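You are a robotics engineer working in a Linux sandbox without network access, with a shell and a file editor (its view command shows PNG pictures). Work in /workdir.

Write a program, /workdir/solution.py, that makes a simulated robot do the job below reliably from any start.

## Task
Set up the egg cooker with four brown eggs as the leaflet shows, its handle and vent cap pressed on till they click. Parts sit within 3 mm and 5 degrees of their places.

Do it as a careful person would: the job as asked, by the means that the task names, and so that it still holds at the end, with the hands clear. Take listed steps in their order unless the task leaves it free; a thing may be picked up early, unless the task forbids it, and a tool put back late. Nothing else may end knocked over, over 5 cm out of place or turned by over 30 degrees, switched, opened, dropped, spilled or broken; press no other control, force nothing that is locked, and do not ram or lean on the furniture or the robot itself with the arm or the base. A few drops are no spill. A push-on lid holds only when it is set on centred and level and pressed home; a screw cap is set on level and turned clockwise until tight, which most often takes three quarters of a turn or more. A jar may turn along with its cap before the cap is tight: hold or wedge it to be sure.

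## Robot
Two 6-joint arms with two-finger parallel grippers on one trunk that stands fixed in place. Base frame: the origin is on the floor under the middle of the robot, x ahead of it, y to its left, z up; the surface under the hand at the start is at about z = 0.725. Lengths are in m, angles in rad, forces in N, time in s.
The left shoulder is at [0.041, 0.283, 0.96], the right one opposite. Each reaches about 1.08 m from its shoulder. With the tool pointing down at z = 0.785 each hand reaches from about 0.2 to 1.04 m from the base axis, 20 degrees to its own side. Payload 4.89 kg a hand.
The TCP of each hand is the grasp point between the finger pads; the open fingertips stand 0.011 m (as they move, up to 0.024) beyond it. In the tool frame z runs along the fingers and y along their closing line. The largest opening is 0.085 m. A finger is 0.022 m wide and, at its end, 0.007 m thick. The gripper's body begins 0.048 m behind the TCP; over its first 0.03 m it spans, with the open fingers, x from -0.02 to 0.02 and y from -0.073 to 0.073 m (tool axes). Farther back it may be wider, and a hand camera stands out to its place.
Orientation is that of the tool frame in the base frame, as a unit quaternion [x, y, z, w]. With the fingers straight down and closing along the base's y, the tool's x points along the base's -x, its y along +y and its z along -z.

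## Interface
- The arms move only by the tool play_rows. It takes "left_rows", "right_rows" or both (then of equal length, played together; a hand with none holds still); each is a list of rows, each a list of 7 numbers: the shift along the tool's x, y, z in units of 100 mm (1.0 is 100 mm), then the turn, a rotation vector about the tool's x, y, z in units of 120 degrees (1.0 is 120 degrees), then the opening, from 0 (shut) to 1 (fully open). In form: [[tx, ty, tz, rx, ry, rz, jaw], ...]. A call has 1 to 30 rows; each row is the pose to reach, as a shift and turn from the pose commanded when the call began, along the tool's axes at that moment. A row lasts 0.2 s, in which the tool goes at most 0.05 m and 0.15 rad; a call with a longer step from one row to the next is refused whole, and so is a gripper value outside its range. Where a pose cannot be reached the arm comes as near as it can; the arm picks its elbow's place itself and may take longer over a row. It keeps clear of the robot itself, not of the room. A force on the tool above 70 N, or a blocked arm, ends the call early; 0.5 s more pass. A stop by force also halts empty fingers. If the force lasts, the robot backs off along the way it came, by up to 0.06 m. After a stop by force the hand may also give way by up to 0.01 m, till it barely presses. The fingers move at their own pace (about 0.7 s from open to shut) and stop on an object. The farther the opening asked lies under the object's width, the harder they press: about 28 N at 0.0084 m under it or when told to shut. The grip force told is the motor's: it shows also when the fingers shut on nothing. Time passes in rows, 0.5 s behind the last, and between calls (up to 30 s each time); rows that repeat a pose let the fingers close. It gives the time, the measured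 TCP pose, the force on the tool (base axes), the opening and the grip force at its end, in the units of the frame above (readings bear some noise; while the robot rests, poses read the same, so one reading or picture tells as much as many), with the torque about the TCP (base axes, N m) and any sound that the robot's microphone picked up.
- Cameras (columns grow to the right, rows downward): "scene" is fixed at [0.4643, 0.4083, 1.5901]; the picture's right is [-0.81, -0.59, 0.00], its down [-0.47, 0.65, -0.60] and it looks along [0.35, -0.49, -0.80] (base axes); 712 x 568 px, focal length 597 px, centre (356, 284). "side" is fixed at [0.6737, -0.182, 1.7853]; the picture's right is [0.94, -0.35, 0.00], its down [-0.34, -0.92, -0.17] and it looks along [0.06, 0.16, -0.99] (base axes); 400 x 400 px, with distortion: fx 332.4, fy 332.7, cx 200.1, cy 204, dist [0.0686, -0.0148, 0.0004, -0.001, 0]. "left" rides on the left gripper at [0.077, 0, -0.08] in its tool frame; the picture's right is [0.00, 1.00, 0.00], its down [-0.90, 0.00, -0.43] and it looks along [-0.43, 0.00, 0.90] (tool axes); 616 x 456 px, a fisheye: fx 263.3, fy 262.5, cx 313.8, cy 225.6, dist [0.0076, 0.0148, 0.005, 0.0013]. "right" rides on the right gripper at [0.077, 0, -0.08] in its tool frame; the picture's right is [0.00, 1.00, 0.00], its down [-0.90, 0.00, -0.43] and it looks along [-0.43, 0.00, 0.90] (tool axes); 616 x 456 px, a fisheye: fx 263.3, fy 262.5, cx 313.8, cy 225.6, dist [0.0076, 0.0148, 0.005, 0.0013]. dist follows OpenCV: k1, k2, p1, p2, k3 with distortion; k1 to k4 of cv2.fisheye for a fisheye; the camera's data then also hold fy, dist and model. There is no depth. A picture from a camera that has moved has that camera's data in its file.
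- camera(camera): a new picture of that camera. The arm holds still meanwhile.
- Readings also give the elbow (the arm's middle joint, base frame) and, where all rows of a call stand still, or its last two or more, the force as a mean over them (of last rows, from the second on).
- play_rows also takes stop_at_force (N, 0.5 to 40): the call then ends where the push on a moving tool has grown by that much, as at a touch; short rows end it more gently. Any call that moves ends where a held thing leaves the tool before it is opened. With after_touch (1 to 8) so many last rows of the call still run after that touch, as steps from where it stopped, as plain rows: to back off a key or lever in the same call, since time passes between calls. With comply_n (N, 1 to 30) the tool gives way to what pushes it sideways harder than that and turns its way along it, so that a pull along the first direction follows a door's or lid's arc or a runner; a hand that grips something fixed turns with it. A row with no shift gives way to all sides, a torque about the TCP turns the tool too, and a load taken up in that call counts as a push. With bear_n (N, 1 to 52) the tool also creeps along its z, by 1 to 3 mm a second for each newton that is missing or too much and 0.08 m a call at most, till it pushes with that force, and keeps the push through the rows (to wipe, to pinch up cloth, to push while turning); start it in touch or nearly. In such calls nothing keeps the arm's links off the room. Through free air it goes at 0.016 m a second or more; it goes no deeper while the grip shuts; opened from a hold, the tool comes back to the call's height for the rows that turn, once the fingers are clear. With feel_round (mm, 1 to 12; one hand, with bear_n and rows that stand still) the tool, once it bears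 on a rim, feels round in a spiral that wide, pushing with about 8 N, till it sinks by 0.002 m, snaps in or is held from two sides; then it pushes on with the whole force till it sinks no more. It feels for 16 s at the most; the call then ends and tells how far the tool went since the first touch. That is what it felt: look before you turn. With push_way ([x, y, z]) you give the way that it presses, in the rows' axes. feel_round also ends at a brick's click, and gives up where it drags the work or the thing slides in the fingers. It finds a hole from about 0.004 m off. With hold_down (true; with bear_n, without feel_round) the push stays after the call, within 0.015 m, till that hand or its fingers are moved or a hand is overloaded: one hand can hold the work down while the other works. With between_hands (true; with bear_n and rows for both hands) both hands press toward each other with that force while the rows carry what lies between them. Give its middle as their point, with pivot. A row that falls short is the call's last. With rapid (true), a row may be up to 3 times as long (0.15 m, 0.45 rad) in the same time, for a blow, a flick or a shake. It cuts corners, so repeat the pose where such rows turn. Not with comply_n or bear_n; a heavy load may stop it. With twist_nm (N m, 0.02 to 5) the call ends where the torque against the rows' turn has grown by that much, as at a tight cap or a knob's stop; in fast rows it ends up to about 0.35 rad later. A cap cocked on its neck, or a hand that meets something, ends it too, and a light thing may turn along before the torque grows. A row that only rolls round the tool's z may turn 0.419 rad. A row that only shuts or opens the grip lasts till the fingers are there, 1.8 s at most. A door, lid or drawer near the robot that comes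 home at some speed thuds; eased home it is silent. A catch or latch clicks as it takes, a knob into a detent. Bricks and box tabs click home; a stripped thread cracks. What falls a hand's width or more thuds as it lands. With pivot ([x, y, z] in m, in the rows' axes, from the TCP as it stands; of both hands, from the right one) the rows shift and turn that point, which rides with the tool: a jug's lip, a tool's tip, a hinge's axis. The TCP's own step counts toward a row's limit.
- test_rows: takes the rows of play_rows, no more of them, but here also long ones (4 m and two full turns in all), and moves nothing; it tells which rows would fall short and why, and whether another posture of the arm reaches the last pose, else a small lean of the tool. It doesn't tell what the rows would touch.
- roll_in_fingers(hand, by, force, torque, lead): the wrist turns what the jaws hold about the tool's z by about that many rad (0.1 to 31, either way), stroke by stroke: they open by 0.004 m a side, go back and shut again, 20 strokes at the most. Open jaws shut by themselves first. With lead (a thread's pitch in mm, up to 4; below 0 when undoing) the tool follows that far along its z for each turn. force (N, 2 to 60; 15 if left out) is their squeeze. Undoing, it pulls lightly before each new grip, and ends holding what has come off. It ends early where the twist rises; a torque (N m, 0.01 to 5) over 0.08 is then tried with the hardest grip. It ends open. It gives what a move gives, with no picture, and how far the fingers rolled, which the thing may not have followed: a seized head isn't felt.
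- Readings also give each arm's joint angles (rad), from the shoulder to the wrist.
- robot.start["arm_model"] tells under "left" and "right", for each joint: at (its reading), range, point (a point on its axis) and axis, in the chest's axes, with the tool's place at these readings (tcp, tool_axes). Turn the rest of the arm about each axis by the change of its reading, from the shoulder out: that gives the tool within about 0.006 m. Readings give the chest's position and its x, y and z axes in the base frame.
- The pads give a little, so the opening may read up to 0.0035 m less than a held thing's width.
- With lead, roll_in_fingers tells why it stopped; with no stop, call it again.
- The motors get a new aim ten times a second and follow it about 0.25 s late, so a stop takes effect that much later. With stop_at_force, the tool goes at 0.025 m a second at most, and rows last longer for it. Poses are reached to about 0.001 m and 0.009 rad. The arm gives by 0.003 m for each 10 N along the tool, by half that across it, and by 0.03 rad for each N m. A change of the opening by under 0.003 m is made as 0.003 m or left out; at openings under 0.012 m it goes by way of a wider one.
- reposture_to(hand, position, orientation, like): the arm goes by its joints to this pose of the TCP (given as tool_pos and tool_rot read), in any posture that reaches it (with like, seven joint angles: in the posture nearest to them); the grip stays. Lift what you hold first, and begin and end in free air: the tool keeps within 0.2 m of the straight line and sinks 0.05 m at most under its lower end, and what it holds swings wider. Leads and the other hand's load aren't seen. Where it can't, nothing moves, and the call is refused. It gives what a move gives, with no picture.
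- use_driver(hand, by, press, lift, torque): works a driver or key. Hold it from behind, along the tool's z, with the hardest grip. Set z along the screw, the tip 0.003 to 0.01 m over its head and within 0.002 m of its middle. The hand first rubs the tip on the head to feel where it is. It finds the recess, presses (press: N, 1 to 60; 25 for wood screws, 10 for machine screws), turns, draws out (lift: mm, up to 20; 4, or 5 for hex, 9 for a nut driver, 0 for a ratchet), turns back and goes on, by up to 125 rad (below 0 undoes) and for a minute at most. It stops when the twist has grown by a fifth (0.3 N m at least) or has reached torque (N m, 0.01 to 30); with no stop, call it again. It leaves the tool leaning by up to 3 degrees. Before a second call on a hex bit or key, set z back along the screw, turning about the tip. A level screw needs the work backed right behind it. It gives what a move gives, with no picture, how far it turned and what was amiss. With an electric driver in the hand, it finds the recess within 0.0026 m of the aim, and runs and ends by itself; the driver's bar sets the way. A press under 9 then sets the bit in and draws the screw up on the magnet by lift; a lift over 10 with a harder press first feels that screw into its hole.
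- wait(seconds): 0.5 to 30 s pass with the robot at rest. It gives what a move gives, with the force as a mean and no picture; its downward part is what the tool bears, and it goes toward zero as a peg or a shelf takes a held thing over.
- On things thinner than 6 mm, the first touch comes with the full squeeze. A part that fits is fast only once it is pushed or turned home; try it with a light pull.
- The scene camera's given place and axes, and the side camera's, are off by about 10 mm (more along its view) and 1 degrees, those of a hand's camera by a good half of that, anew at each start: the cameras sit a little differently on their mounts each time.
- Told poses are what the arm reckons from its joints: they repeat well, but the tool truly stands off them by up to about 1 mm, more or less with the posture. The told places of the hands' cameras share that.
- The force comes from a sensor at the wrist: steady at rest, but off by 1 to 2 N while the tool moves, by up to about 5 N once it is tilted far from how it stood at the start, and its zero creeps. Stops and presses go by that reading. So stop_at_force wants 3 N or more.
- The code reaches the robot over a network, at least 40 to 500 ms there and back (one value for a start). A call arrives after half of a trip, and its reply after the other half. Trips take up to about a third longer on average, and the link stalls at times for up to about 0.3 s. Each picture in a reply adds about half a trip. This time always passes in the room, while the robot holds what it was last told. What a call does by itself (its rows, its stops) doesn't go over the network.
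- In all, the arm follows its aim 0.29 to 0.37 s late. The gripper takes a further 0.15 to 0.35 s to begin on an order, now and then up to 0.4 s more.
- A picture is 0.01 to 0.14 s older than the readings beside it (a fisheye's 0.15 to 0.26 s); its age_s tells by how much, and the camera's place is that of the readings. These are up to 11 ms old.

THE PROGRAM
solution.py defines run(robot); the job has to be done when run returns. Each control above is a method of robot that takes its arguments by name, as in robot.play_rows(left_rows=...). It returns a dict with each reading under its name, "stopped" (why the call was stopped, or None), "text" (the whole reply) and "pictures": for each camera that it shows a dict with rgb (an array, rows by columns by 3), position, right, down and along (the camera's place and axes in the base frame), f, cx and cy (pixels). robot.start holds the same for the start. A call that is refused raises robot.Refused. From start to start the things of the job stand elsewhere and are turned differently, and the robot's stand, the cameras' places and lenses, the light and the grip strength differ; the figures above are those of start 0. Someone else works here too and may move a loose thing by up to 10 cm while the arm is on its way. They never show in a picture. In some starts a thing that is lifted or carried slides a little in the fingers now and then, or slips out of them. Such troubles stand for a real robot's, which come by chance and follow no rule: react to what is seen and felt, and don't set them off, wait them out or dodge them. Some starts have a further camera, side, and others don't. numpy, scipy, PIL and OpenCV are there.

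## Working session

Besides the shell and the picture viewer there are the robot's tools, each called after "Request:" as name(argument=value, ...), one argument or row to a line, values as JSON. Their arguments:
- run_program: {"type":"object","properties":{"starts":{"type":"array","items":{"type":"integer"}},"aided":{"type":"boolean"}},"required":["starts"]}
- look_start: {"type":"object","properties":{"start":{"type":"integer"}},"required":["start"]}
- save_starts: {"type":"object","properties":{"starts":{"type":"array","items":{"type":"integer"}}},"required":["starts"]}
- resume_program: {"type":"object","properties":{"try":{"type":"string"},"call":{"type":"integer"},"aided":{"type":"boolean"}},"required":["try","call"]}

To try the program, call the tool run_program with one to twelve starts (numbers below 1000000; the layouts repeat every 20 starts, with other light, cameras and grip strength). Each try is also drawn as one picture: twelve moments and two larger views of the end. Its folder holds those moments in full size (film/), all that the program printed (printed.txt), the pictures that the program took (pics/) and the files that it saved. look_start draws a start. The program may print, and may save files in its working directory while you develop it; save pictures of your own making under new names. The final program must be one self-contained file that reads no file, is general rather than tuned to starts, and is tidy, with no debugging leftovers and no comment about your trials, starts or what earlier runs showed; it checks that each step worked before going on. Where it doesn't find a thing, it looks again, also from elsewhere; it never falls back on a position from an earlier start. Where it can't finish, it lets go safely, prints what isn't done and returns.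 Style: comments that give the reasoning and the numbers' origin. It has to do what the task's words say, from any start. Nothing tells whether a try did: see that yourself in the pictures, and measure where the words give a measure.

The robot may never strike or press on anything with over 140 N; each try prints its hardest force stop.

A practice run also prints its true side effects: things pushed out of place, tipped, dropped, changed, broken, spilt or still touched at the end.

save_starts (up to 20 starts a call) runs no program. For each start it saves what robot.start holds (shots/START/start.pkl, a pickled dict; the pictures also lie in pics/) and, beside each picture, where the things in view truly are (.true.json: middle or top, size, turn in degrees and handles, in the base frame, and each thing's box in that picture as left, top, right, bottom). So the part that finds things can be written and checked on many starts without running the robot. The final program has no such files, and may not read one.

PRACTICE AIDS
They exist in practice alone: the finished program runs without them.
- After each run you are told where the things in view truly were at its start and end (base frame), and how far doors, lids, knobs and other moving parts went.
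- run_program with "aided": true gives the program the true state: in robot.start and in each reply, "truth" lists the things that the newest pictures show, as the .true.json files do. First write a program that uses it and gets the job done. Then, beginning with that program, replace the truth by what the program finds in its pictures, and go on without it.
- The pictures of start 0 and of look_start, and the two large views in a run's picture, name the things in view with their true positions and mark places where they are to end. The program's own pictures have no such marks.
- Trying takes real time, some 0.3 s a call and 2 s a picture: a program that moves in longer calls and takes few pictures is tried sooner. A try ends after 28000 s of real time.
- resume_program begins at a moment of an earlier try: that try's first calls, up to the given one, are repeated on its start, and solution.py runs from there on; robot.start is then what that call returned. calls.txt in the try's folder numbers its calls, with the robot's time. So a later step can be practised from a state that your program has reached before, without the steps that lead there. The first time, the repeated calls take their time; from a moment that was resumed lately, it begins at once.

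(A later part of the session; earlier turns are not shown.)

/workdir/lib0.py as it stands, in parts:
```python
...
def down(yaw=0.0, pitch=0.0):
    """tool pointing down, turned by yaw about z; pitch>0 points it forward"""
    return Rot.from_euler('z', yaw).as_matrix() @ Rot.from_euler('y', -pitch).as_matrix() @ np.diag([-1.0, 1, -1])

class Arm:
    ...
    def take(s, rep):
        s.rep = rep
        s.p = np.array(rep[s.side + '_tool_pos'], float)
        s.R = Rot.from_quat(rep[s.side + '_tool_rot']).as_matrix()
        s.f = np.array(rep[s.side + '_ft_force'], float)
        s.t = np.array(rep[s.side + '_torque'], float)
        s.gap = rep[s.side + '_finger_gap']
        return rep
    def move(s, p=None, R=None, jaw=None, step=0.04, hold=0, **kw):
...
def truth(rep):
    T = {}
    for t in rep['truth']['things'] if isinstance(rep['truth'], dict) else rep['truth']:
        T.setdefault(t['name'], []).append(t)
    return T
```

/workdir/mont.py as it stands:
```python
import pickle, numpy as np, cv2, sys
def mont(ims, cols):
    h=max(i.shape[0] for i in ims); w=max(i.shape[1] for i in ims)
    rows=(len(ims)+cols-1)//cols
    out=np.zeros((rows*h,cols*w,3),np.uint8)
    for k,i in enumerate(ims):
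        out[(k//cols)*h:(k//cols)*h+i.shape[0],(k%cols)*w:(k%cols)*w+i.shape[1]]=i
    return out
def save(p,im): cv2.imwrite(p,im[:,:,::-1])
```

```bash
cd /workdir; ls runs/002_start0 runs/002_start0/pics; head -c 1500 runs/002_start0/calls.txt; cat runs/002_start0/pics/*right.json | head -c 600
```

```text
runs/002_start0:
calls.txt
film
film.png
pics
printed.txt
solution.py

runs/002_start0/pics:
000_left.json
000_left.png
000_right.json
000_right.png
000_scene.json
000_scene.png
000_side.json
000_side.png
004_right.json
004_right.png
006_right.json
006_right.png
008_right.json
008_right.png
010_right.json
010_right.png
012_right.json
012_right.png
015_right.json
015_right.png
017_right.json
017_right.png
019_right.json
019_right.png
021_right.json
021_right.png
026_right.json
026_right.png
028_right.json
028_right.png
032_right.json
032_right.png
034_right.json
034_right.png
038_right.json
038_right.png
040_right.json
040_right.png
044_right.json
044_right.png
046_right.json
046_right.png
051_left.json
051_left.png
053_left.json
053_left.png
057_left.json
057_left.png
059_left.json
059_left.png
063_left.json
063_left.png
065_left.json
065_left.png
1 1.9 s play_rows
2 5.2 s play_rows
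3 5.2 s camera
4 6.2 s play_rows
5 6.2 s camera
6 7.2 s play_rows
7 7.2 s camera
8 8.2 s play_rows
9 8.2 s camera
10 9.3 s play_rows
11 9.4 s camera
12 10.3 s play_rows
13 10.4 s camera
14 11.3 s play_rows
15 11.4 s camera
16 12.3 s play_rows
17 12.4 s camera
18 13.3 s play_rows
19 13.4 s camera
20 15.3 s play_rows
21 16.6 s play_rows
22 17.7 s play_rows
23 17.8 s camera
24 19.1 s play_rows
25 19.2 s camera
26 21.5 s play_rows
27 22.8 s play_rows
28 22.9 s camera
29 24.3 s play_rows
30 24.4 s camera
31 26.2 s play_rows
32 27.5 s play_rows
33 27.6 s camera
34 29.6 s play_rows
35 29.7 s camera
36 31.0 s play_rows
37 32.9 s play_rows
38 33.0 s camera
39 35.0 s play_rows
40 35.1 s camera
41 36.6 s play_rows
42 40.4 s play_rows
43 42.6 s play_rows
44 42.7 s camera
45 44.0 s play_rows
46 44.0 s camera
47 46.1 s play_rows
48 47.2 s play_rows
49 47.3 s camera
50 48.6 s play_rows
51 48.6 s camera
52 51.0 s play_rows
53 52.0 s play_rows
54 52.1 s camera
55 53.4 s play_rows
56 53.5 s camera
{"position": [0.5979, -0.3276, 1.1189], "right": [-0.0004, 1.0, -0.0011], "down": [0.9035, 0.0008, 0.4286], "along": [0.4286, -0.0009, -0.9035], "f": 263.3, "cx": 313.8, "cy": 225.6, "fy": 262.5, "dist": [0.0076, 0.0148, 0.005, 0.0013], "model": "fisheye", "age_s": 0.211}{"position": [0.9159, -0.0989, 0.9959], "right": [-0.1544, 0.988, 0.0035], "down": [0.5475, 0.0826, 0.8328], "along": [0.8225, 0.1305, -0.5537], "f": 263.3, "cx": 313.8, "cy": 225.6, "fy": 262.5, "dist": [0.0076, 0.0148, 0.005, 0.0013], "model": "fisheye", "age_s": 0.196}{"position": [0.9174, -0.1, 0.9951], "right": [-0.1534, 
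```

View /workdir/runs/002_start0/film.png

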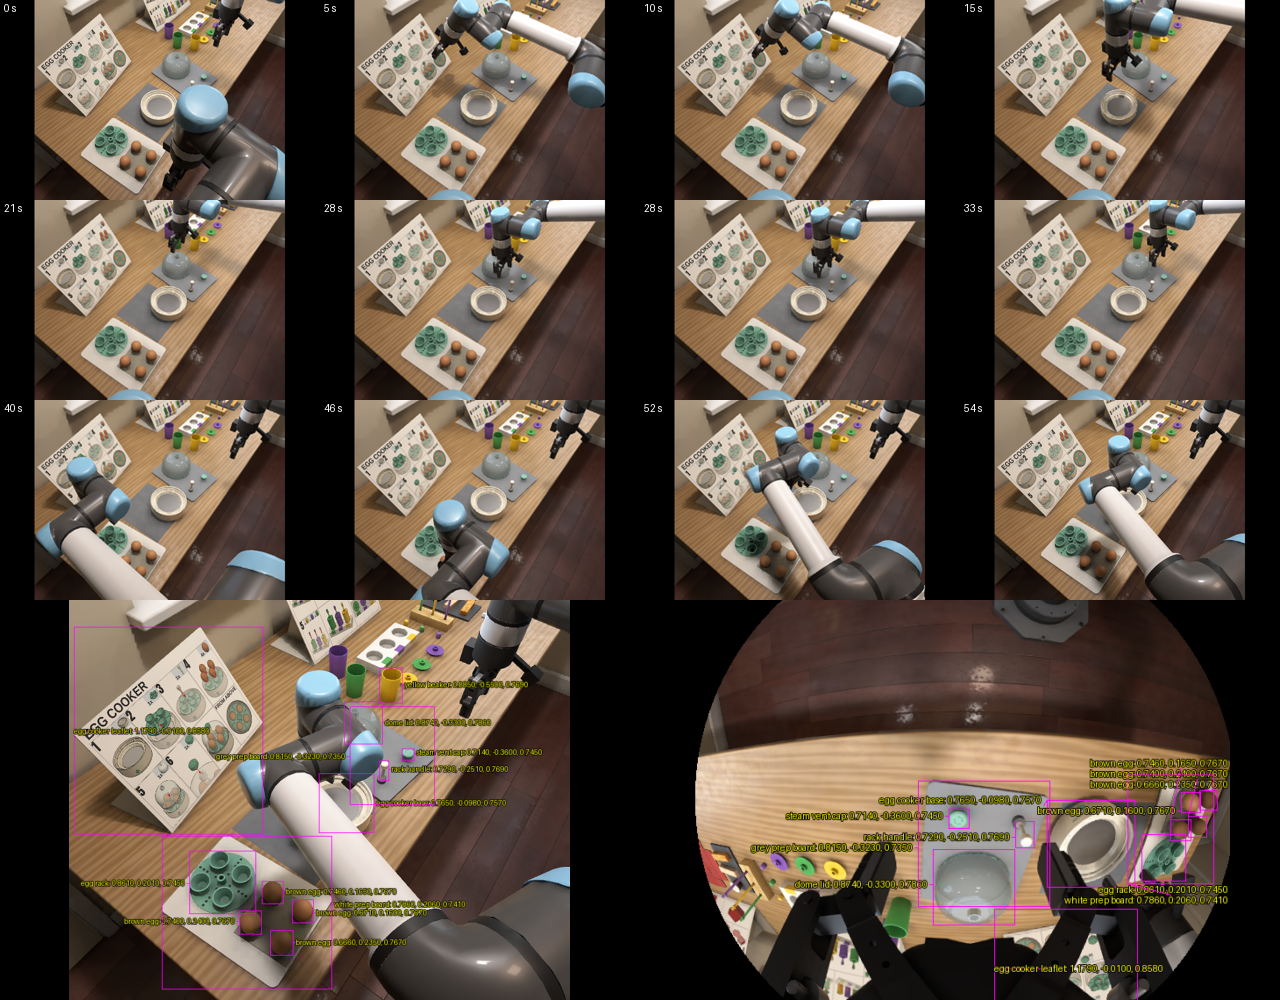

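```bash
cd /workdir; cat > rect.py <<'E'
import numpy as np, cv2, json, glob
from mont import *
def load(p):
    d=json.load(open(p[:-4]+'.json')); d={k:(np.array(v) if isinstance(v,list) else v) for k,v in d.items()}
    d['rgb']=cv2.imread(p)[:,:,::-1].copy(); return d
def proj(c,P):
    M=np.array([c['right'],c['down'],c['along']]); q=(P-c['position'])@M.T
    r=np.hypot(q[...,0],q[...,1]); 
    if c.get('model')=='fisheye':
        th=np.arctan2(r,q[...,2]); k=c['dist']; t2=th*th
        s=th*(1+t2*(k[0]+t2*(k[1]+t2*(k[2]+t2*k[3]))))/np.maximum(r,1e-12)
    else: s=1/q[...,2]
    return np.stack([c['cx']+c['f']*q[...,0]*s,c['cy']+c.get('fy',c['f'])*q[...,1]*s],-1)
def plane(c,o,ex,ey,w,h,res):
    X,Y=np.meshgrid((np.arange(w)-w/2)*res,(np.arange(h)-h/2)*res)
    uv=proj(c,np.array(o)+X[...,None]*np.array(ex)+Y[...,None]*np.array(ey)).astype(np.float32)
    return cv2.remap(c['rgb'],uv[...,0],uv[...,1],cv2.INTER_CUBIC)
E
python3 -c "
from rect import *
n = np.array([-0.87, -0.15, 0.47]); e = np.array([0.177, -0.984, 0]); up = np.cross(n, e); up *= np.sign(up[2])
ims=[plane(load(f'runs/002_start0/pics/{k}_right.png'),[1.179,-0.01,0.858],e,-up,1400,900,0.00036) for k in ('012','021')]
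save('v/a.png',mont(ims,1))
"
```

```text
(no output)
```

View /workdir/v/a.png

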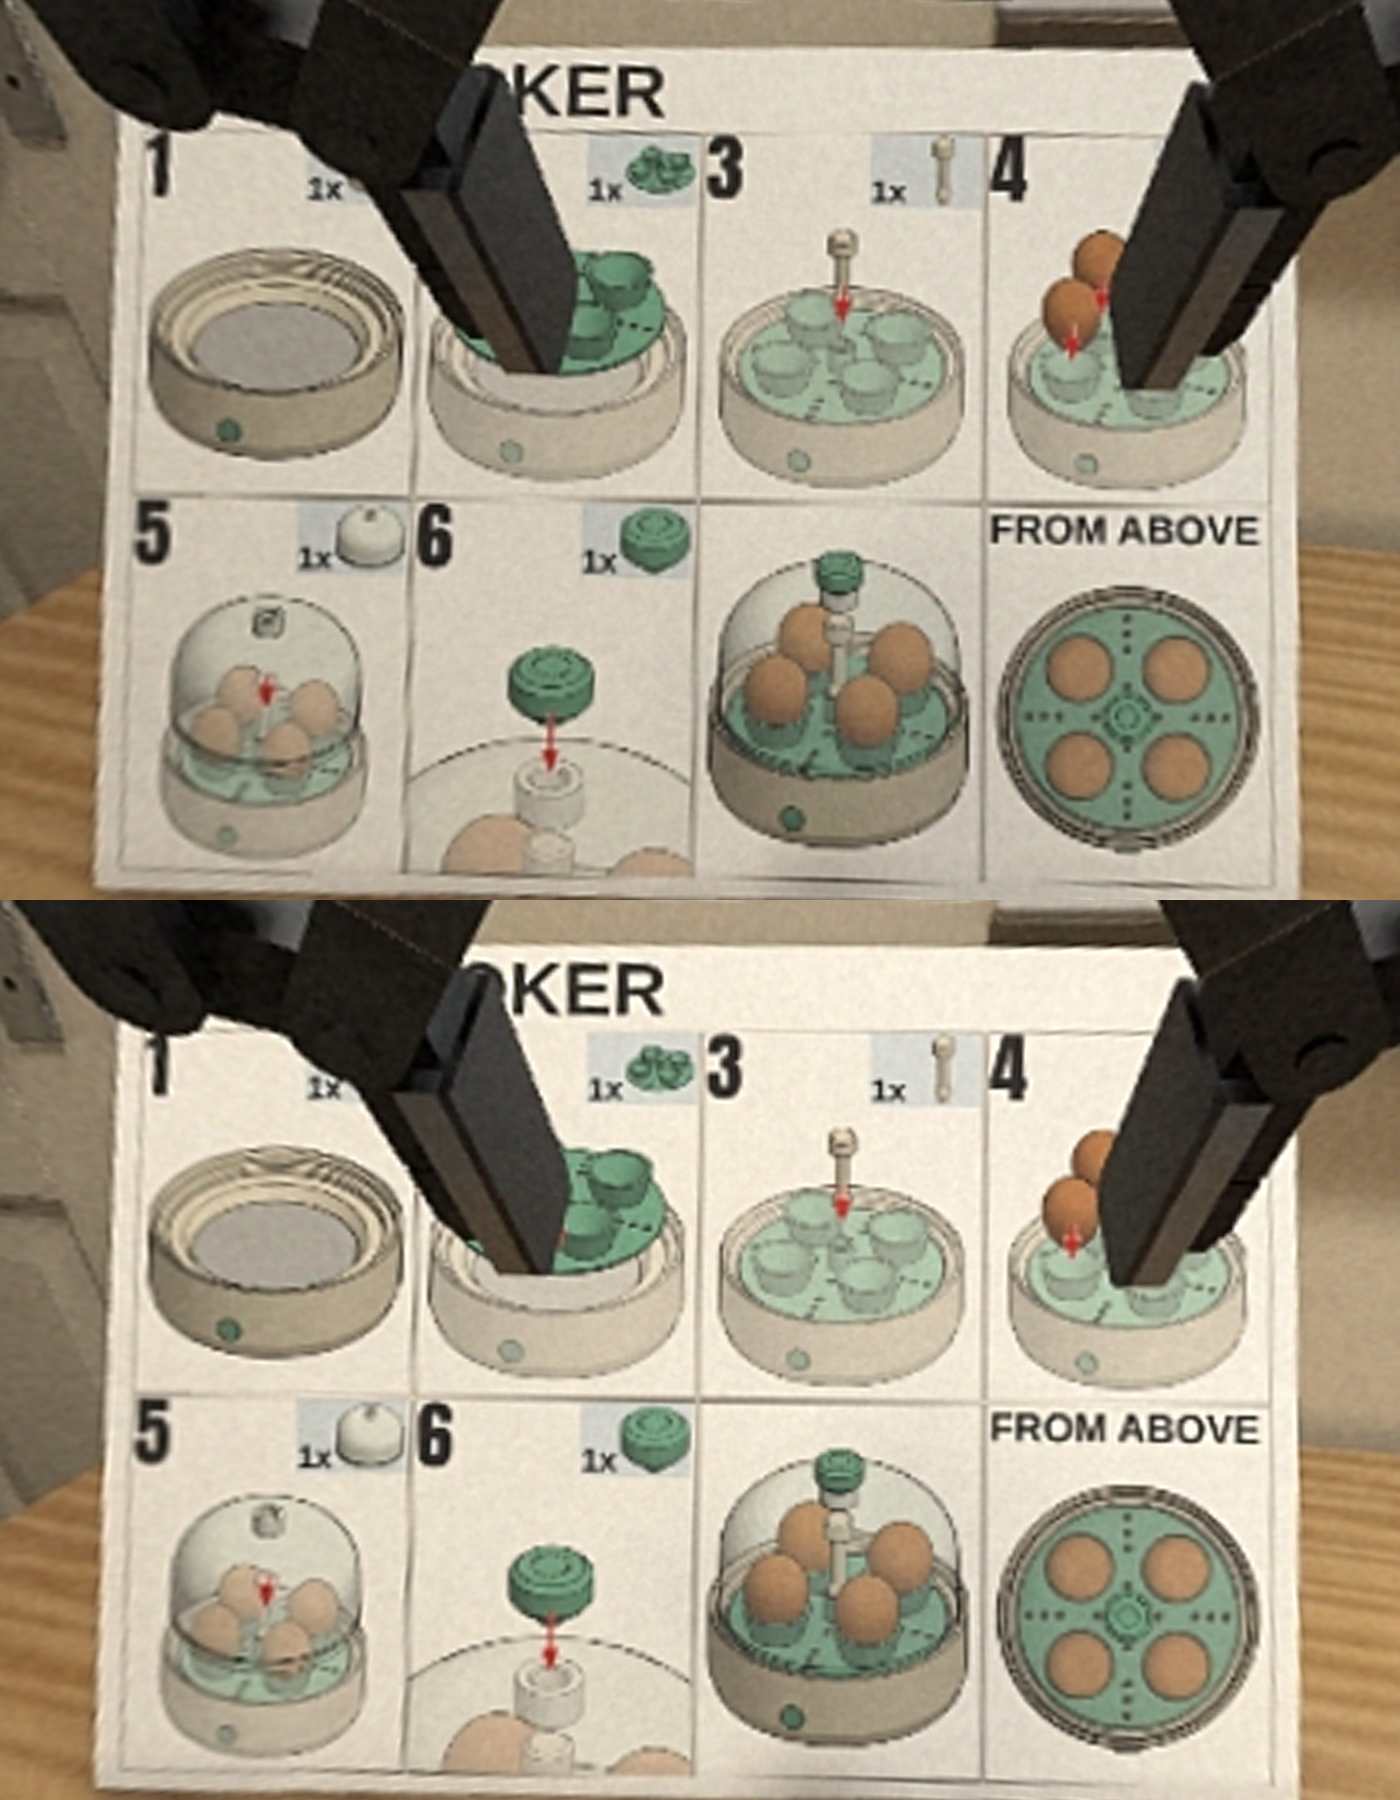

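```bash
cd /workdir; python3 -c "
from rect import *
ims=[load(f'runs/002_start0/pics/{k}_right.png')['rgb'] for k in ('026','028','032','034','038','040','044','046')]
ims+=[load(f'runs/002_start0/pics/{k}_left.png')['rgb'] for k in ('051','053','059','063')]
save('v/a.png',mont(ims,3))
"
```

```text
(no output)
```

View /workdir/v/a.png

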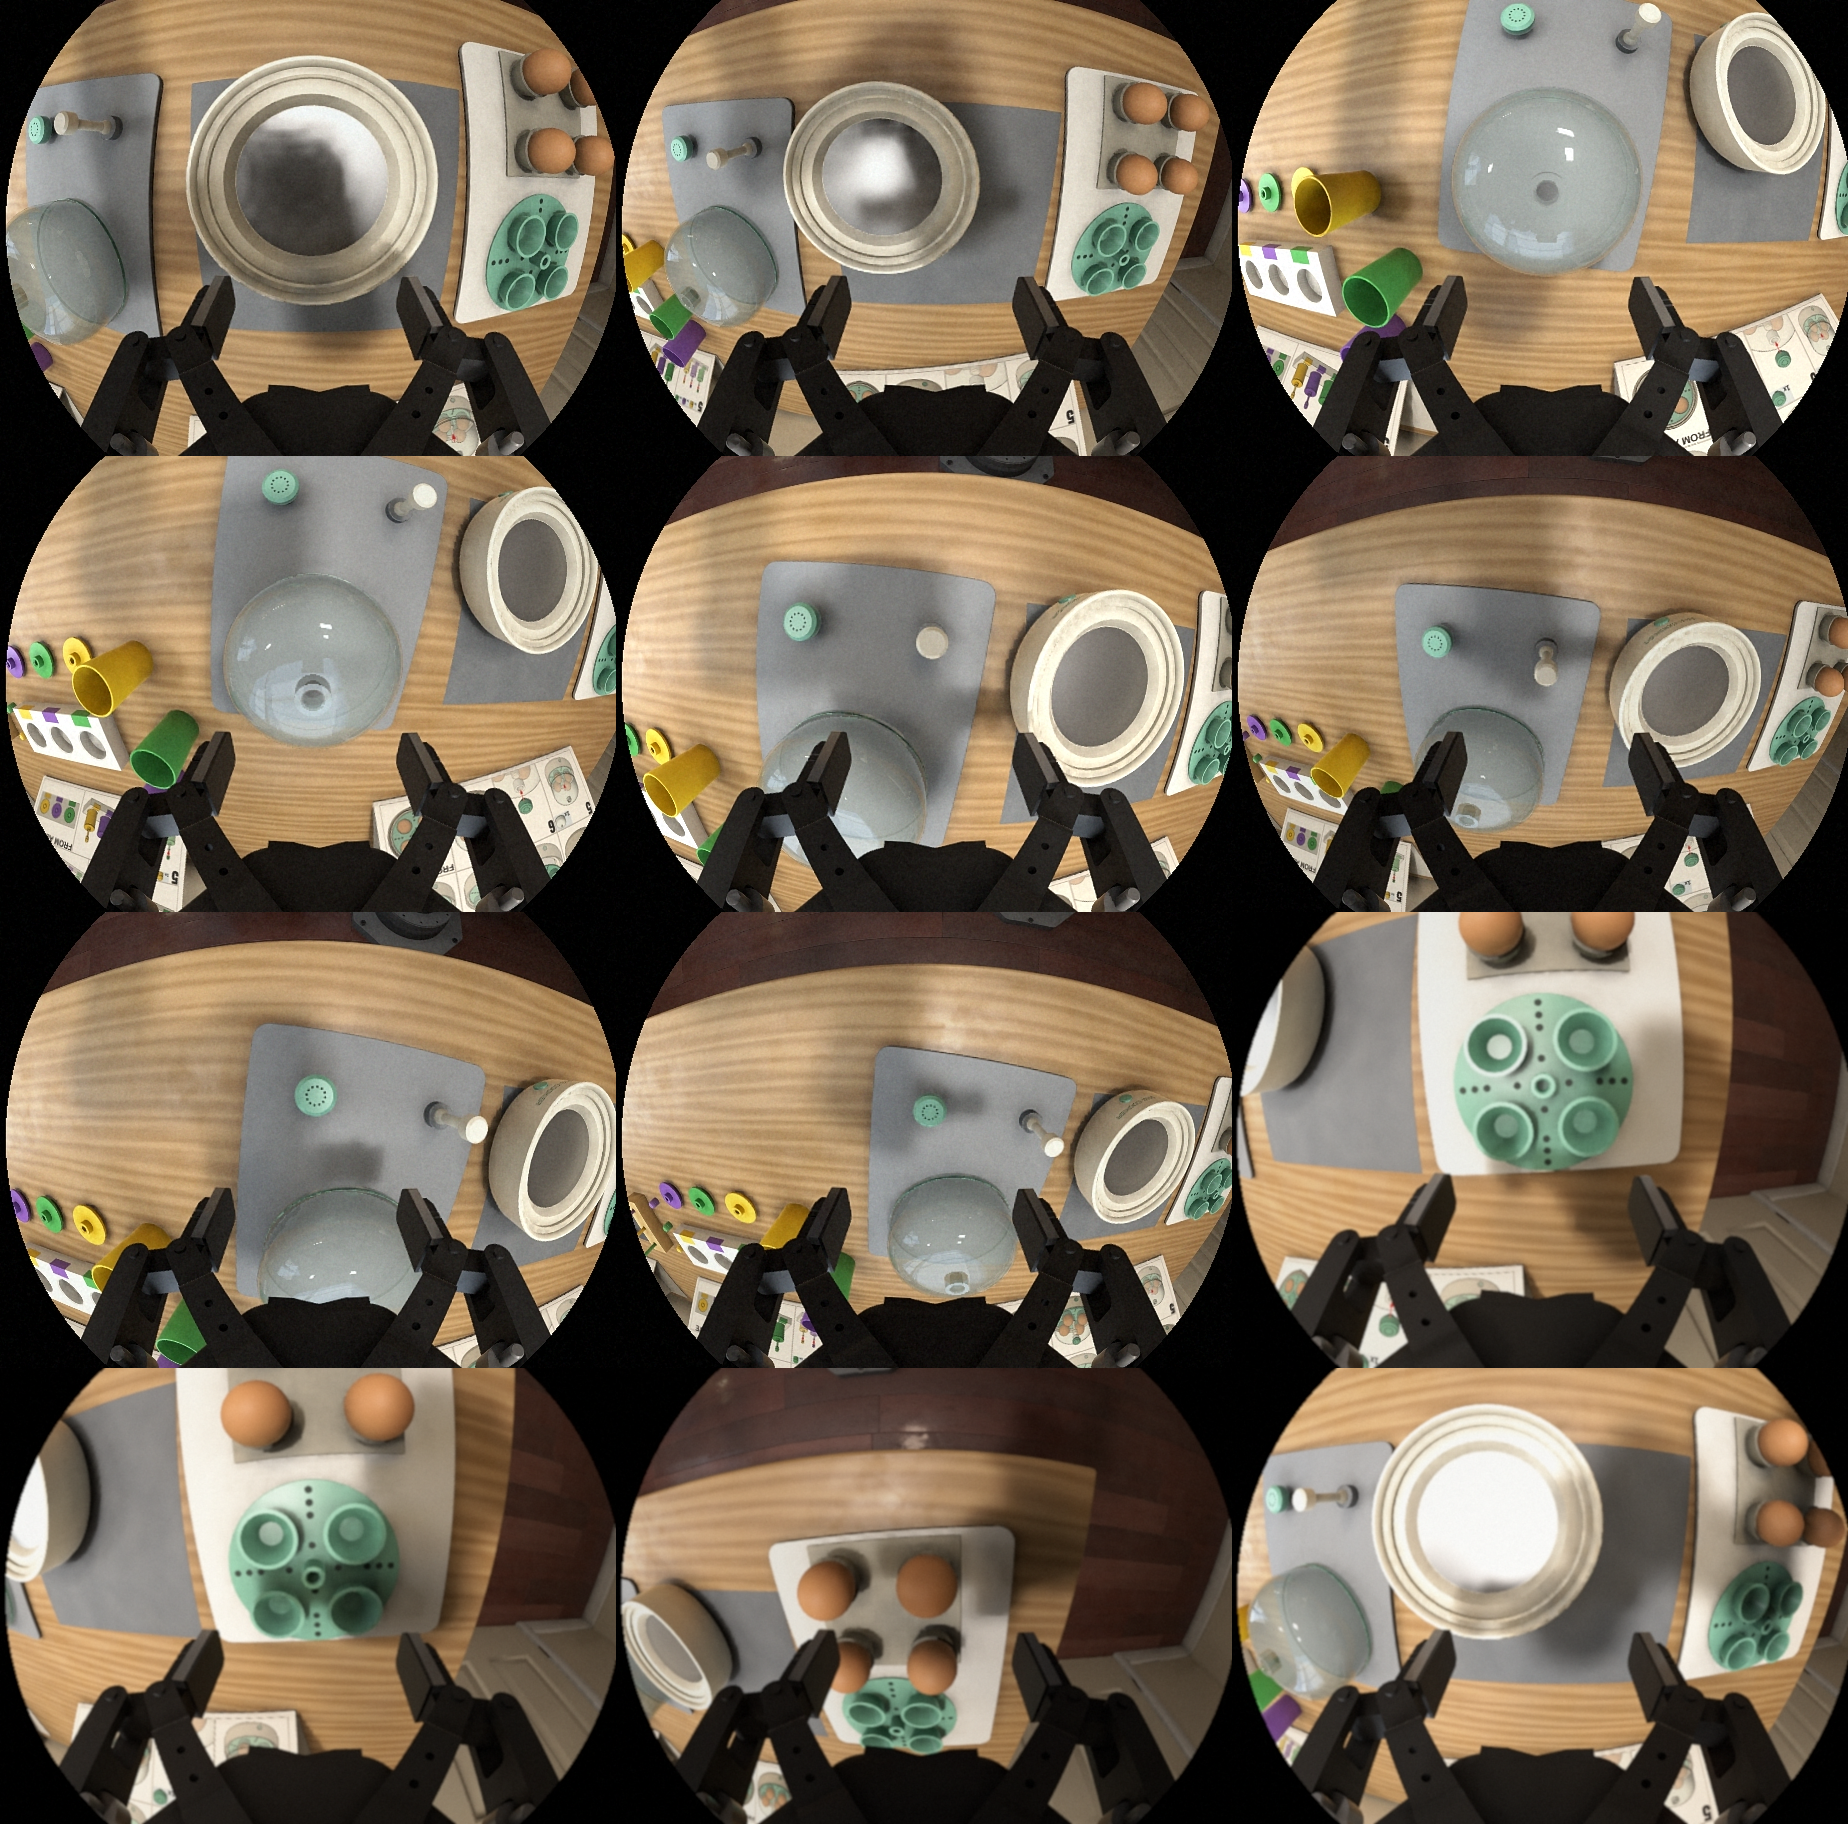

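```bash
cd /workdir; python3 -c "
from mont import *
ims=[]
for i in range(20):
    s=pickle.load(open(f'shots/{i}/start.pkl','rb'))
    for c in ('left','right'):
        im=s['pictures'][c]['rgb'][130:370,190:430].copy()
        cv2.putText(im,f'{i}{c[0]}',(5,20),0,0.6,(255,255,0),2)
        ims.append(im)
save('v/a.png',mont(ims,8))
"
```

```text
(no output)
```

View /workdir/v/a.png

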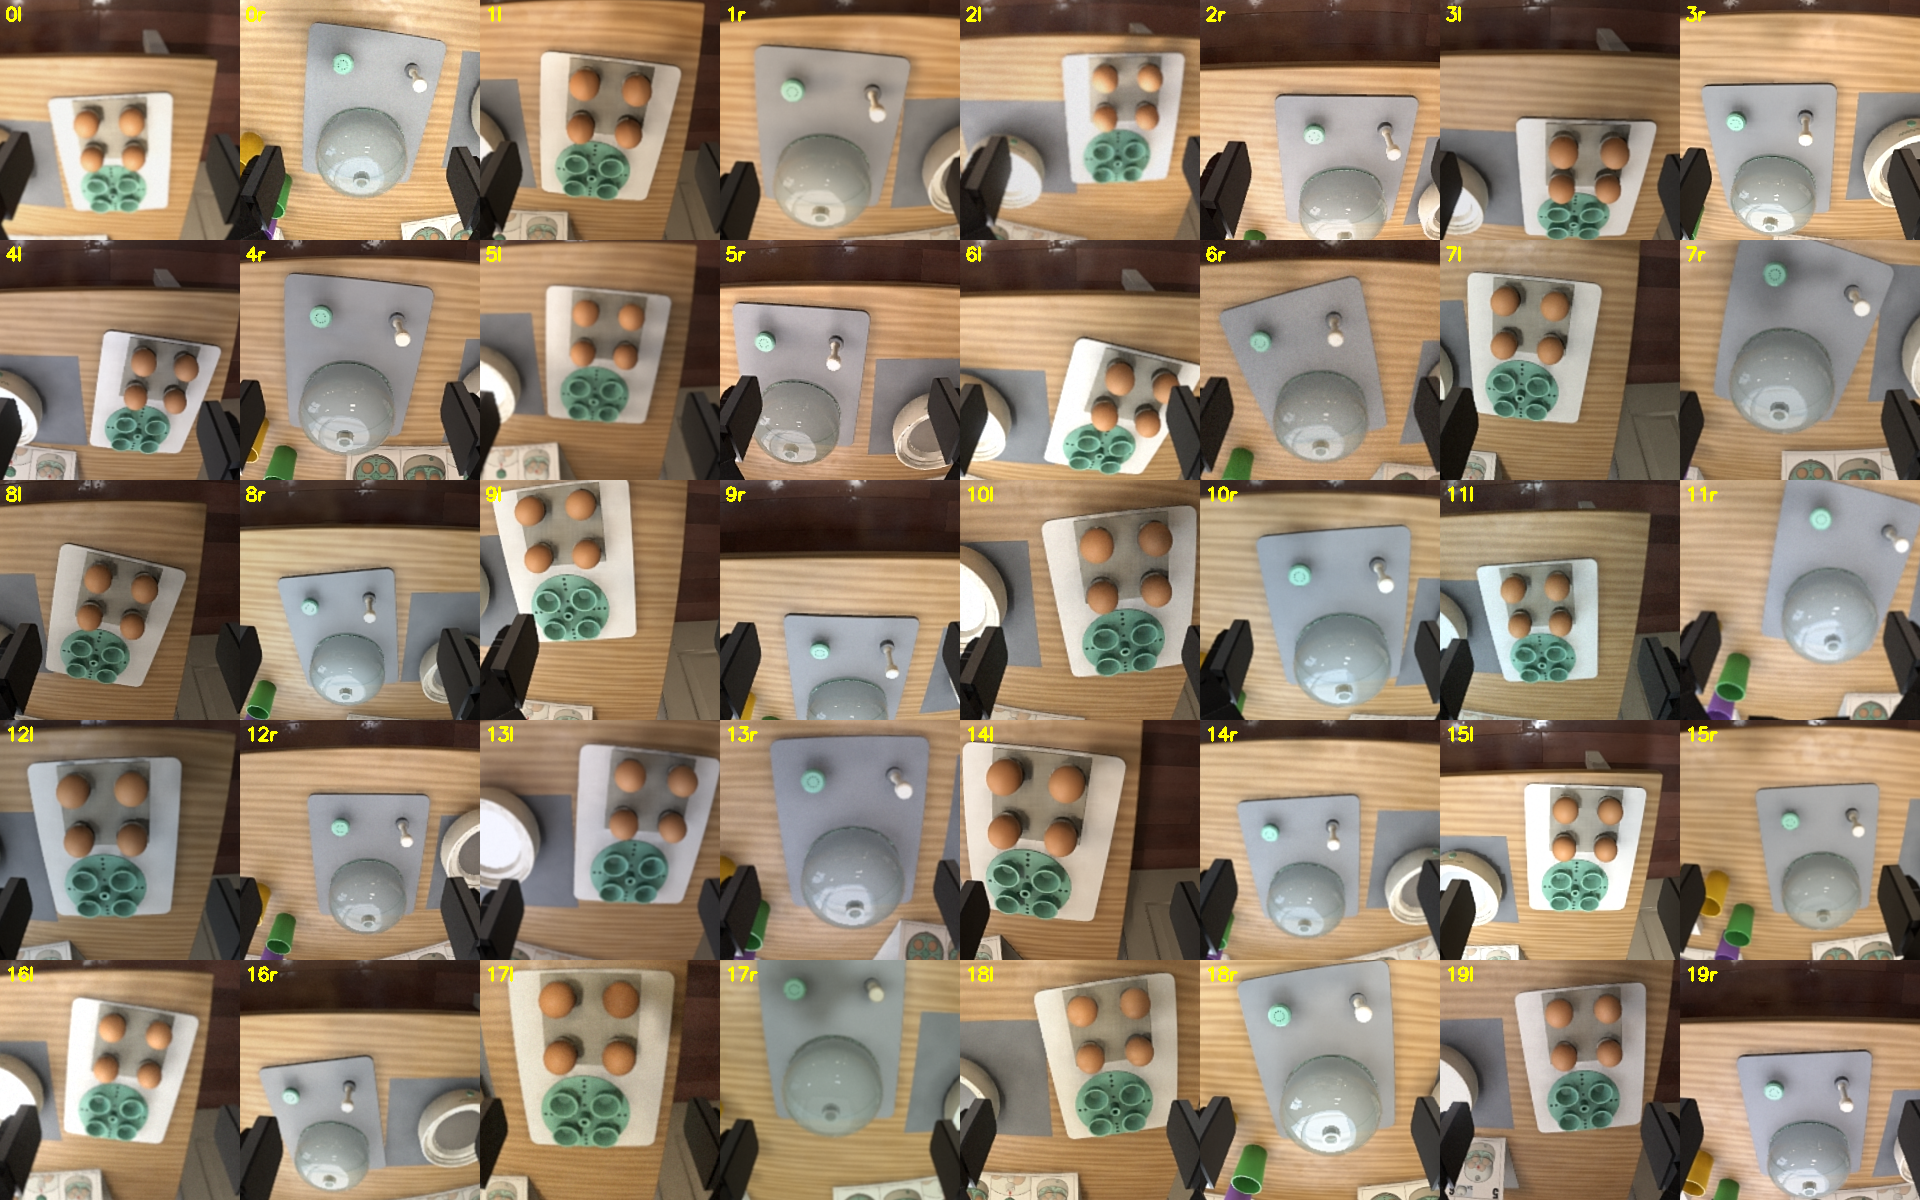

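```bash
cd /workdir; cat > ex2.py <<'E'
LOG=[]
def snap(a, tag):
    a.move(hold=1)
    rep = a.r.camera(camera=a.side); a.take(rep)
    LOG.append(dict(tag=tag, side=a.side, pic=rep['pictures'][a.side], p=a.p, R=a.R, truth=rep.get('truth'), joints=rep[a.side+'_joint angles'], gap=a.gap))
    return rep
def run(robot):
    L, Rr = Arm(robot, 'left'), Arm(robot, 'right')
    T = truth(robot.start)
    def pos(a, name):
        T.update(truth(a.r.camera(camera='scene')))
        return np.array(T[name][0]['centre']), T[name][0]['foot_top_z'][1]
    def views(a, name, specs):
        p, top = pos(a, name)
        a.move([p[0]-0.05, p[1], 0.91], down())
        p, top = pos(a, name)
        for yaw, pitch, back, side, h in specs:
            R = down(yaw, pitch); Z = down(yaw)
            q = np.array([p[0], p[1], top + h]) + Z @ [back, side, 0]
            a.move(q, R); snap(a, name)
        a.move([a.p[0], a.p[1], 0.91]); a.move(R=down())
    views(L, 'egg rack', [(0,0,0,0,0.10),(0,0,-0.03,0,0.06),(0.8,0,0,0,0.07),(1.5,0,0,0,0.07),(0,0.4,0,0,0.08),(-0.8,0,0,0,0.07),(-1.5,0,0,0,0.07),(0,0,0,0.06,0.08),(0,0,0,-0.06,0.08),(0,0.3,0.0,0,0.16),(0,0,0,0,0.03),(0,0,0,0,0.02)])
    views(L, 'brown egg', [(0,0,0,0,0.08),(0,0,0,0,0.03),(0,0.6,0.03,0,0.04),(0,0.8,0.06,0,0.03),(0.9,0,0,0,0.03),(-0.9,0,0,0,0.03)])
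    L.move([0.55, 0.4, 1.0], down())
    a = Rr
    views(a, 'egg cooker base', [(0,0,-0.03,0,0.08),(0,0,0,0,0.03),(0.8,0,0,0,0.06),(1.5,0,0,0,0.06),(-0.8,0,0,0,0.06),(0,0.4,0.05,0,0.06),(0,0.3,0.12,0,0.03),(0,0.6,0.12,0,0.02),(0,0,0.14,0,0.02),(0.5,0,0.14,0,0.02)])
    views(a, 'dome lid', [(0,0,0,0,0.06),(0,0,0,0,0.02),(0.8,0,0,0,0.02),(-0.8,0,0,0,0.02),(0,0.5,0,0,0.03),(0,0.9,0.02,0,0.04),(0,0.6,0.12,0,0.0),(0,0,-0.03,0,0.03)])
    views(a, 'rack handle', [(0,0,0,0,0.06),(0,0,0,0,0.02),(0.8,0,0,0,0.02),(-0.8,0,0,0,0.02),(0,0.5,0.02,0,0.02),(0,0.8,0.04,0,0.02),(0,0.0,0.04,0,0.01)])
    views(a, 'steam vent cap', [(0,0,0,0,0.06),(0,0,0,0,0.02),(0.8,0,0,0,0.02),(0,0,0,0,0.02),(0,0.4,0.02,0,0.03),(0,0.7,0.03,0,0.05),(0,0.0,0.04,0,0.01)])
    pickle.dump(LOG, open('log.pkl','wb'))
E
cat lib0.py ex2.py > solution.py
```

```text
(no output)
```

Request:
run_program(
  starts=[9,15],
  aided=true,
)

```text
start 9: the program crashed; ended at 6 s after 6 calls; force stops 0; side effects: none; picture: runs/003_start9/film.png
truly, at the start (base frame, m): egg cooker base middle [0.782, -0.05, 0.757], turned -99.0 degrees; egg rack middle [0.839, 0.18, 0.745], turned -86.0 degrees; brown egg middle [0.644, 0.213, 0.767], turned -86.0 degrees; brown egg middle [0.719, 0.219, 0.767], turned -86.0 degrees; brown egg middle [0.649, 0.139, 0.767], turned -86.0 degrees; brown egg middle [0.724, 0.144, 0.767], turned -86.0 degrees; dome lid middle [0.875, -0.328, 0.786], turned -92.0 degrees; rack handle middle [0.722, -0.263, 0.769], turned -92.0 degrees; steam vent cap middle [0.719, -0.373, 0.745], turned -92.0 degrees; white prep board middle [0.764, 0.185, 0.741], turned -86.0 degrees; grey prep board middle [0.815, -0.326, 0.735], turned -92.0 degrees
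truly, at the end (base frame, m): egg cooker base middle [0.782, -0.05, 0.757], turned -99.0 degrees; egg rack middle [0.839, 0.18, 0.745], turned -86.0 degrees; brown egg middle [0.644, 0.213, 0.767], turned -86.0 degrees; brown egg middle [0.719, 0.219, 0.767], turned -86.0 degrees; brown egg middle [0.649, 0.139, 0.767], turned -86.0 degrees; brown egg middle [0.724, 0.144, 0.767], turned -86.0 degrees; dome lid middle [0.875, -0.328, 0.786], turned -92.0 degrees; rack handle middle [0.722, -0.263, 0.769], turned -92.0 degrees; steam vent cap middle [0.719, -0.373, 0.745], turned -92.0 degrees; white prep board middle [0.764, 0.185, 0.741], turned -86.0 degrees; grey prep board middle [0.815, -0.326, 0.735], turned -92.0 degrees; egg cooker leaflet middle [1.213, -0.01, 0.858], turned -96.0 degrees
Traceback (most recent call last):
  File "solution.py", line 63, in run
    views(L, 'egg rack', [(0,0,0,0,0.10),(0,0,-0.03,0,0.06),(0.8,0,0,0,0.07),(1.5,0,0,0,0.07),(0,0.4,0,0,0.08),(-0.8,0,0,0,0.07),(-1.5,0,0,0,0.07),(0,0,0,0.06,0.08),(0,0,0,-0.06,0.08),(0,0.3,0.0,0,0.16),(0,0,0,0,0.03),(0,0,0,0,0.02)])
    ~~~~~^^^^^^^^^^^^^^^^^^^^^^^^^^^^^^^^^^^^^^^^^^^^^^^^^^^^^^^^^^^^^^^^^^^^^^^^^^^^^^^^^^^^^^^^^^^^^^^^^^^^^^^^^^^^^^^^^^^^^^^^^^^^^^^^^^^^^^^^^^^^^^^^^^^^^^^^^^^^^^^^^^^^^^^^^^^^^^^^^^^^^^^^^^^^^^^^^^^^^^^^^^^^^^^^^^^^^^^^^^^^^^^^^
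  File "solution.py", line 61, in views
    a.move(q, R); snap(a, name)
                  ~~~~^^^^^^^^^
  File "solution.py", line 45, in snap
    rep = a.r.camera(camera=a.side); a.take(rep)
                                     ~~~~~~^^^^^
  File "solution.py", line 15, in take
    s.p = np.array(rep[s.side + '_tool_pos'], float)
                   ~~~^^^^^^^^^^^^^^^^^^^^^^
KeyError: 'left_tool_pos'

start 15: the program crashed; ended at 6 s after 6 calls; force stops 0; side effects: none; picture: runs/003_start15/film.png
truly, at the start (base frame, m): egg cooker base middle [0.809, -0.021, 0.757], turned -88.0 degrees; egg rack middle [0.815, 0.22, 0.745], turned -92.0 degrees; brown egg middle [0.625, 0.275, 0.767], turned -92.0 degrees; brown egg middle [0.699, 0.272, 0.767], turned -92.0 degrees; brown egg middle [0.622, 0.2, 0.767], turned -92.0 degrees; brown egg middle [0.697, 0.197, 0.767], turned -92.0 degrees; dome lid middle [0.881, -0.328, 0.786], turned -87.0 degrees; rack handle middle [0.723, -0.277, 0.769], turned -87.0 degrees; steam vent cap middle [0.729, -0.387, 0.745], turned -87.0 degrees; grey prep board middle [0.821, -0.331, 0.735], turned -87.0 degrees; white prep board middle [0.741, 0.233, 0.741], turned -92.0 degrees
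truly, at the end (base frame, m): egg cooker base middle [0.809, -0.021, 0.757], turned -88.0 degrees; egg rack middle [0.815, 0.22, 0.745], turned -92.0 degrees; brown egg middle [0.625, 0.275, 0.767], turned -92.0 degrees; brown egg middle [0.699, 0.272, 0.767], turned -92.0 degrees; brown egg middle [0.622, 0.2, 0.767], turned -92.0 degrees; brown egg middle [0.697, 0.197, 0.767], turned -92.0 degrees; dome lid middle [0.881, -0.328, 0.786], turned -87.0 degrees; rack handle middle [0.723, -0.277, 0.769], turned -87.0 degrees; steam vent cap middle [0.729, -0.387, 0.745], turned -87.0 degrees; white prep board middle [0.741, 0.233, 0.741], turned -92.0 degrees; grey prep board middle [0.821, -0.331, 0.735], turned -87.0 degrees
Traceback (most recent call last):
  File "solution.py", line 63, in run
    views(L, 'egg rack', [(0,0,0,0,0.10),(0,0,-0.03,0,0.06),(0.8,0,0,0,0.07),(1.5,0,0,0,0.07),(0,0.4,0,0,0.08),(-0.8,0,0,0,0.07),(-1.5,0,0,0,0.07),(0,0,0,0.06,0.08),(0,0,0,-0.06,0.08),(0,0.3,0.0,0,0.16),(0,0,0,0,0.03),(0,0,0,0,0.02)])
    ~~~~~^^^^^^^^^^^^^^^^^^^^^^^^^^^^^^^^^^^^^^^^^^^^^^^^^^^^^^^^^^^^^^^^^^^^^^^^^^^^^^^^^^^^^^^^^^^^^^^^^^^^^^^^^^^^^^^^^^^^^^^^^^^^^^^^^^^^^^^^^^^^^^^^^^^^^^^^^^^^^^^^^^^^^^^^^^^^^^^^^^^^^^^^^^^^^^^^^^^^^^^^^^^^^^^^^^^^^^^^^^^^^^^^^
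  File "solution.py", line 61, in views
    a.move(q, R); snap(a, name)
                  ~~~~^^^^^^^^^
  File "solution.py", line 45, in snap
    rep = a.r.camera(camera=a.side); a.take(rep)
                                     ~~~~~~^^^^^
  File "solution.py", line 15, in take
    s.p = np.array(rep[s.side + '_tool_pos'], float)
                   ~~~^^^^^^^^^^^^^^^^^^^^^^
KeyError: 'left_tool_pos'
```

```bash
cd /workdir; sed -i 's/rep = a.r.camera(camera=a.side); a.take(rep)/rep = a.r.camera(camera=a.side)/; s/joints=rep\[/joints=a.rep[/' ex2.py; cat lib0.py ex2.py > solution.py
```

```text
(no output)
```

Request:
run_program(
  starts=[9,15],
  aided=true,
)

```text
start 9: the program ran to its end; ended at 223 s after 181 calls; force stops 0; side effects: none; picture: runs/004_start9/film.png
truly, at the start (base frame, m): egg cooker base middle [0.782, -0.05, 0.757], turned -99.0 degrees; egg rack middle [0.839, 0.18, 0.745], turned -86.0 degrees; brown egg middle [0.644, 0.213, 0.767], turned -86.0 degrees; brown egg middle [0.719, 0.219, 0.767], turned -86.0 degrees; brown egg middle [0.649, 0.139, 0.767], turned -86.0 degrees; brown egg middle [0.724, 0.144, 0.767], turned -86.0 degrees; dome lid middle [0.875, -0.328, 0.786], turned -92.0 degrees; rack handle middle [0.722, -0.263, 0.769], turned -92.0 degrees; steam vent cap middle [0.719, -0.373, 0.745], turned -92.0 degrees; white prep board middle [0.764, 0.185, 0.741], turned -86.0 degrees; grey prep board middle [0.815, -0.326, 0.735], turned -92.0 degrees
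truly, at the end (base frame, m): egg cooker base middle [0.782, -0.05, 0.757], turned -99.0 degrees; egg rack middle [0.839, 0.18, 0.745], turned -86.0 degrees; brown egg middle [0.644, 0.213, 0.767], turned -86.0 degrees; brown egg middle [0.719, 0.219, 0.767], turned -86.0 degrees; brown egg middle [0.649, 0.139, 0.767], turned -86.0 degrees; brown egg middle [0.724, 0.144, 0.767], turned -86.0 degrees; dome lid middle [0.875, -0.328, 0.786], turned -92.0 degrees; rack handle middle [0.722, -0.263, 0.769], turned -92.0 degrees; steam vent cap middle [0.719, -0.373, 0.745], turned -92.0 degrees; grey prep board middle [0.815, -0.326, 0.735], turned -92.0 degrees; yellow beaker middle [0.885, -0.55, 0.769], turned -90.0 degrees; green beaker middle [0.98, -0.505, 0.769], turned -90.0 degrees; yellow beaker lid middle [0.875, -0.655, 0.735], turned -90.0 degrees; white prep board middle [0.764, 0.185, 0.741], turned -86.0 degrees

start 15: the program ran to its end; ended at 203 s after 181 calls; force stops 0; side effects: none; picture: runs/004_start15/film.png
truly, at the start (base frame, m): egg cooker base middle [0.809, -0.021, 0.757], turned -88.0 degrees; egg rack middle [0.815, 0.22, 0.745], turned -92.0 degrees; brown egg middle [0.625, 0.275, 0.767], turned -92.0 degrees; brown egg middle [0.699, 0.272, 0.767], turned -92.0 degrees; brown egg middle [0.622, 0.2, 0.767], turned -92.0 degrees; brown egg middle [0.697, 0.197, 0.767], turned -92.0 degrees; dome lid middle [0.881, -0.328, 0.786], turned -87.0 degrees; rack handle middle [0.723, -0.277, 0.769], turned -87.0 degrees; steam vent cap middle [0.729, -0.387, 0.745], turned -87.0 degrees; grey prep board middle [0.821, -0.331, 0.735], turned -87.0 degrees; white prep board middle [0.741, 0.233,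 0.741], turned -92.0 degrees
truly, at the end (base frame, m): egg cooker base middle [0.809, -0.021, 0.757], turned -88.0 degrees; egg rack middle [0.815, 0.22, 0.745], turned -92.0 degrees; brown egg middle [0.625, 0.275, 0.767], turned -92.0 degrees; brown egg middle [0.699, 0.272, 0.767], turned -92.0 degrees; brown egg middle [0.622, 0.2, 0.767], turned -92.0 degrees; brown egg middle [0.697, 0.197, 0.767], turned -92.0 degrees; dome lid middle [0.881, -0.328, 0.786], turned -87.0 degrees; rack handle middle [0.723, -0.277, 0.769], turned -87.0 degrees; steam vent cap middle [0.729, -0.387, 0.745], turned -87.0 degrees; grey prep board middle [0.821, -0.331, 0.735], turned -87.0 degrees; yellow beaker middle [0.885, -0.55, 0.769], turned -90.0 degrees; green beaker middle [0.98, -0.505, 0.769], turned -90.0 degrees; white prep board middle [0.741, 0.233, 0.741], turned -92.0 degrees; yellow beaker lid middle [0.875, -0.655, 0.735], turned -90.0 degrees; purple beaker middle [1.075, -0.55, 0.769], turned -90.0 degrees; green beaker lid middle [0.875, -0.75, 0.735], turned -90.0 degrees
```

```bash
cd /workdir; ls runs/004*
```

```text
runs/004_start15:
calls.txt
film
film.png
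log.pkl
pics
printed.txt
solution.py

runs/004_start9:
calls.txt
film
film.png
log.pkl
pics
printed.txt
solution.py
```

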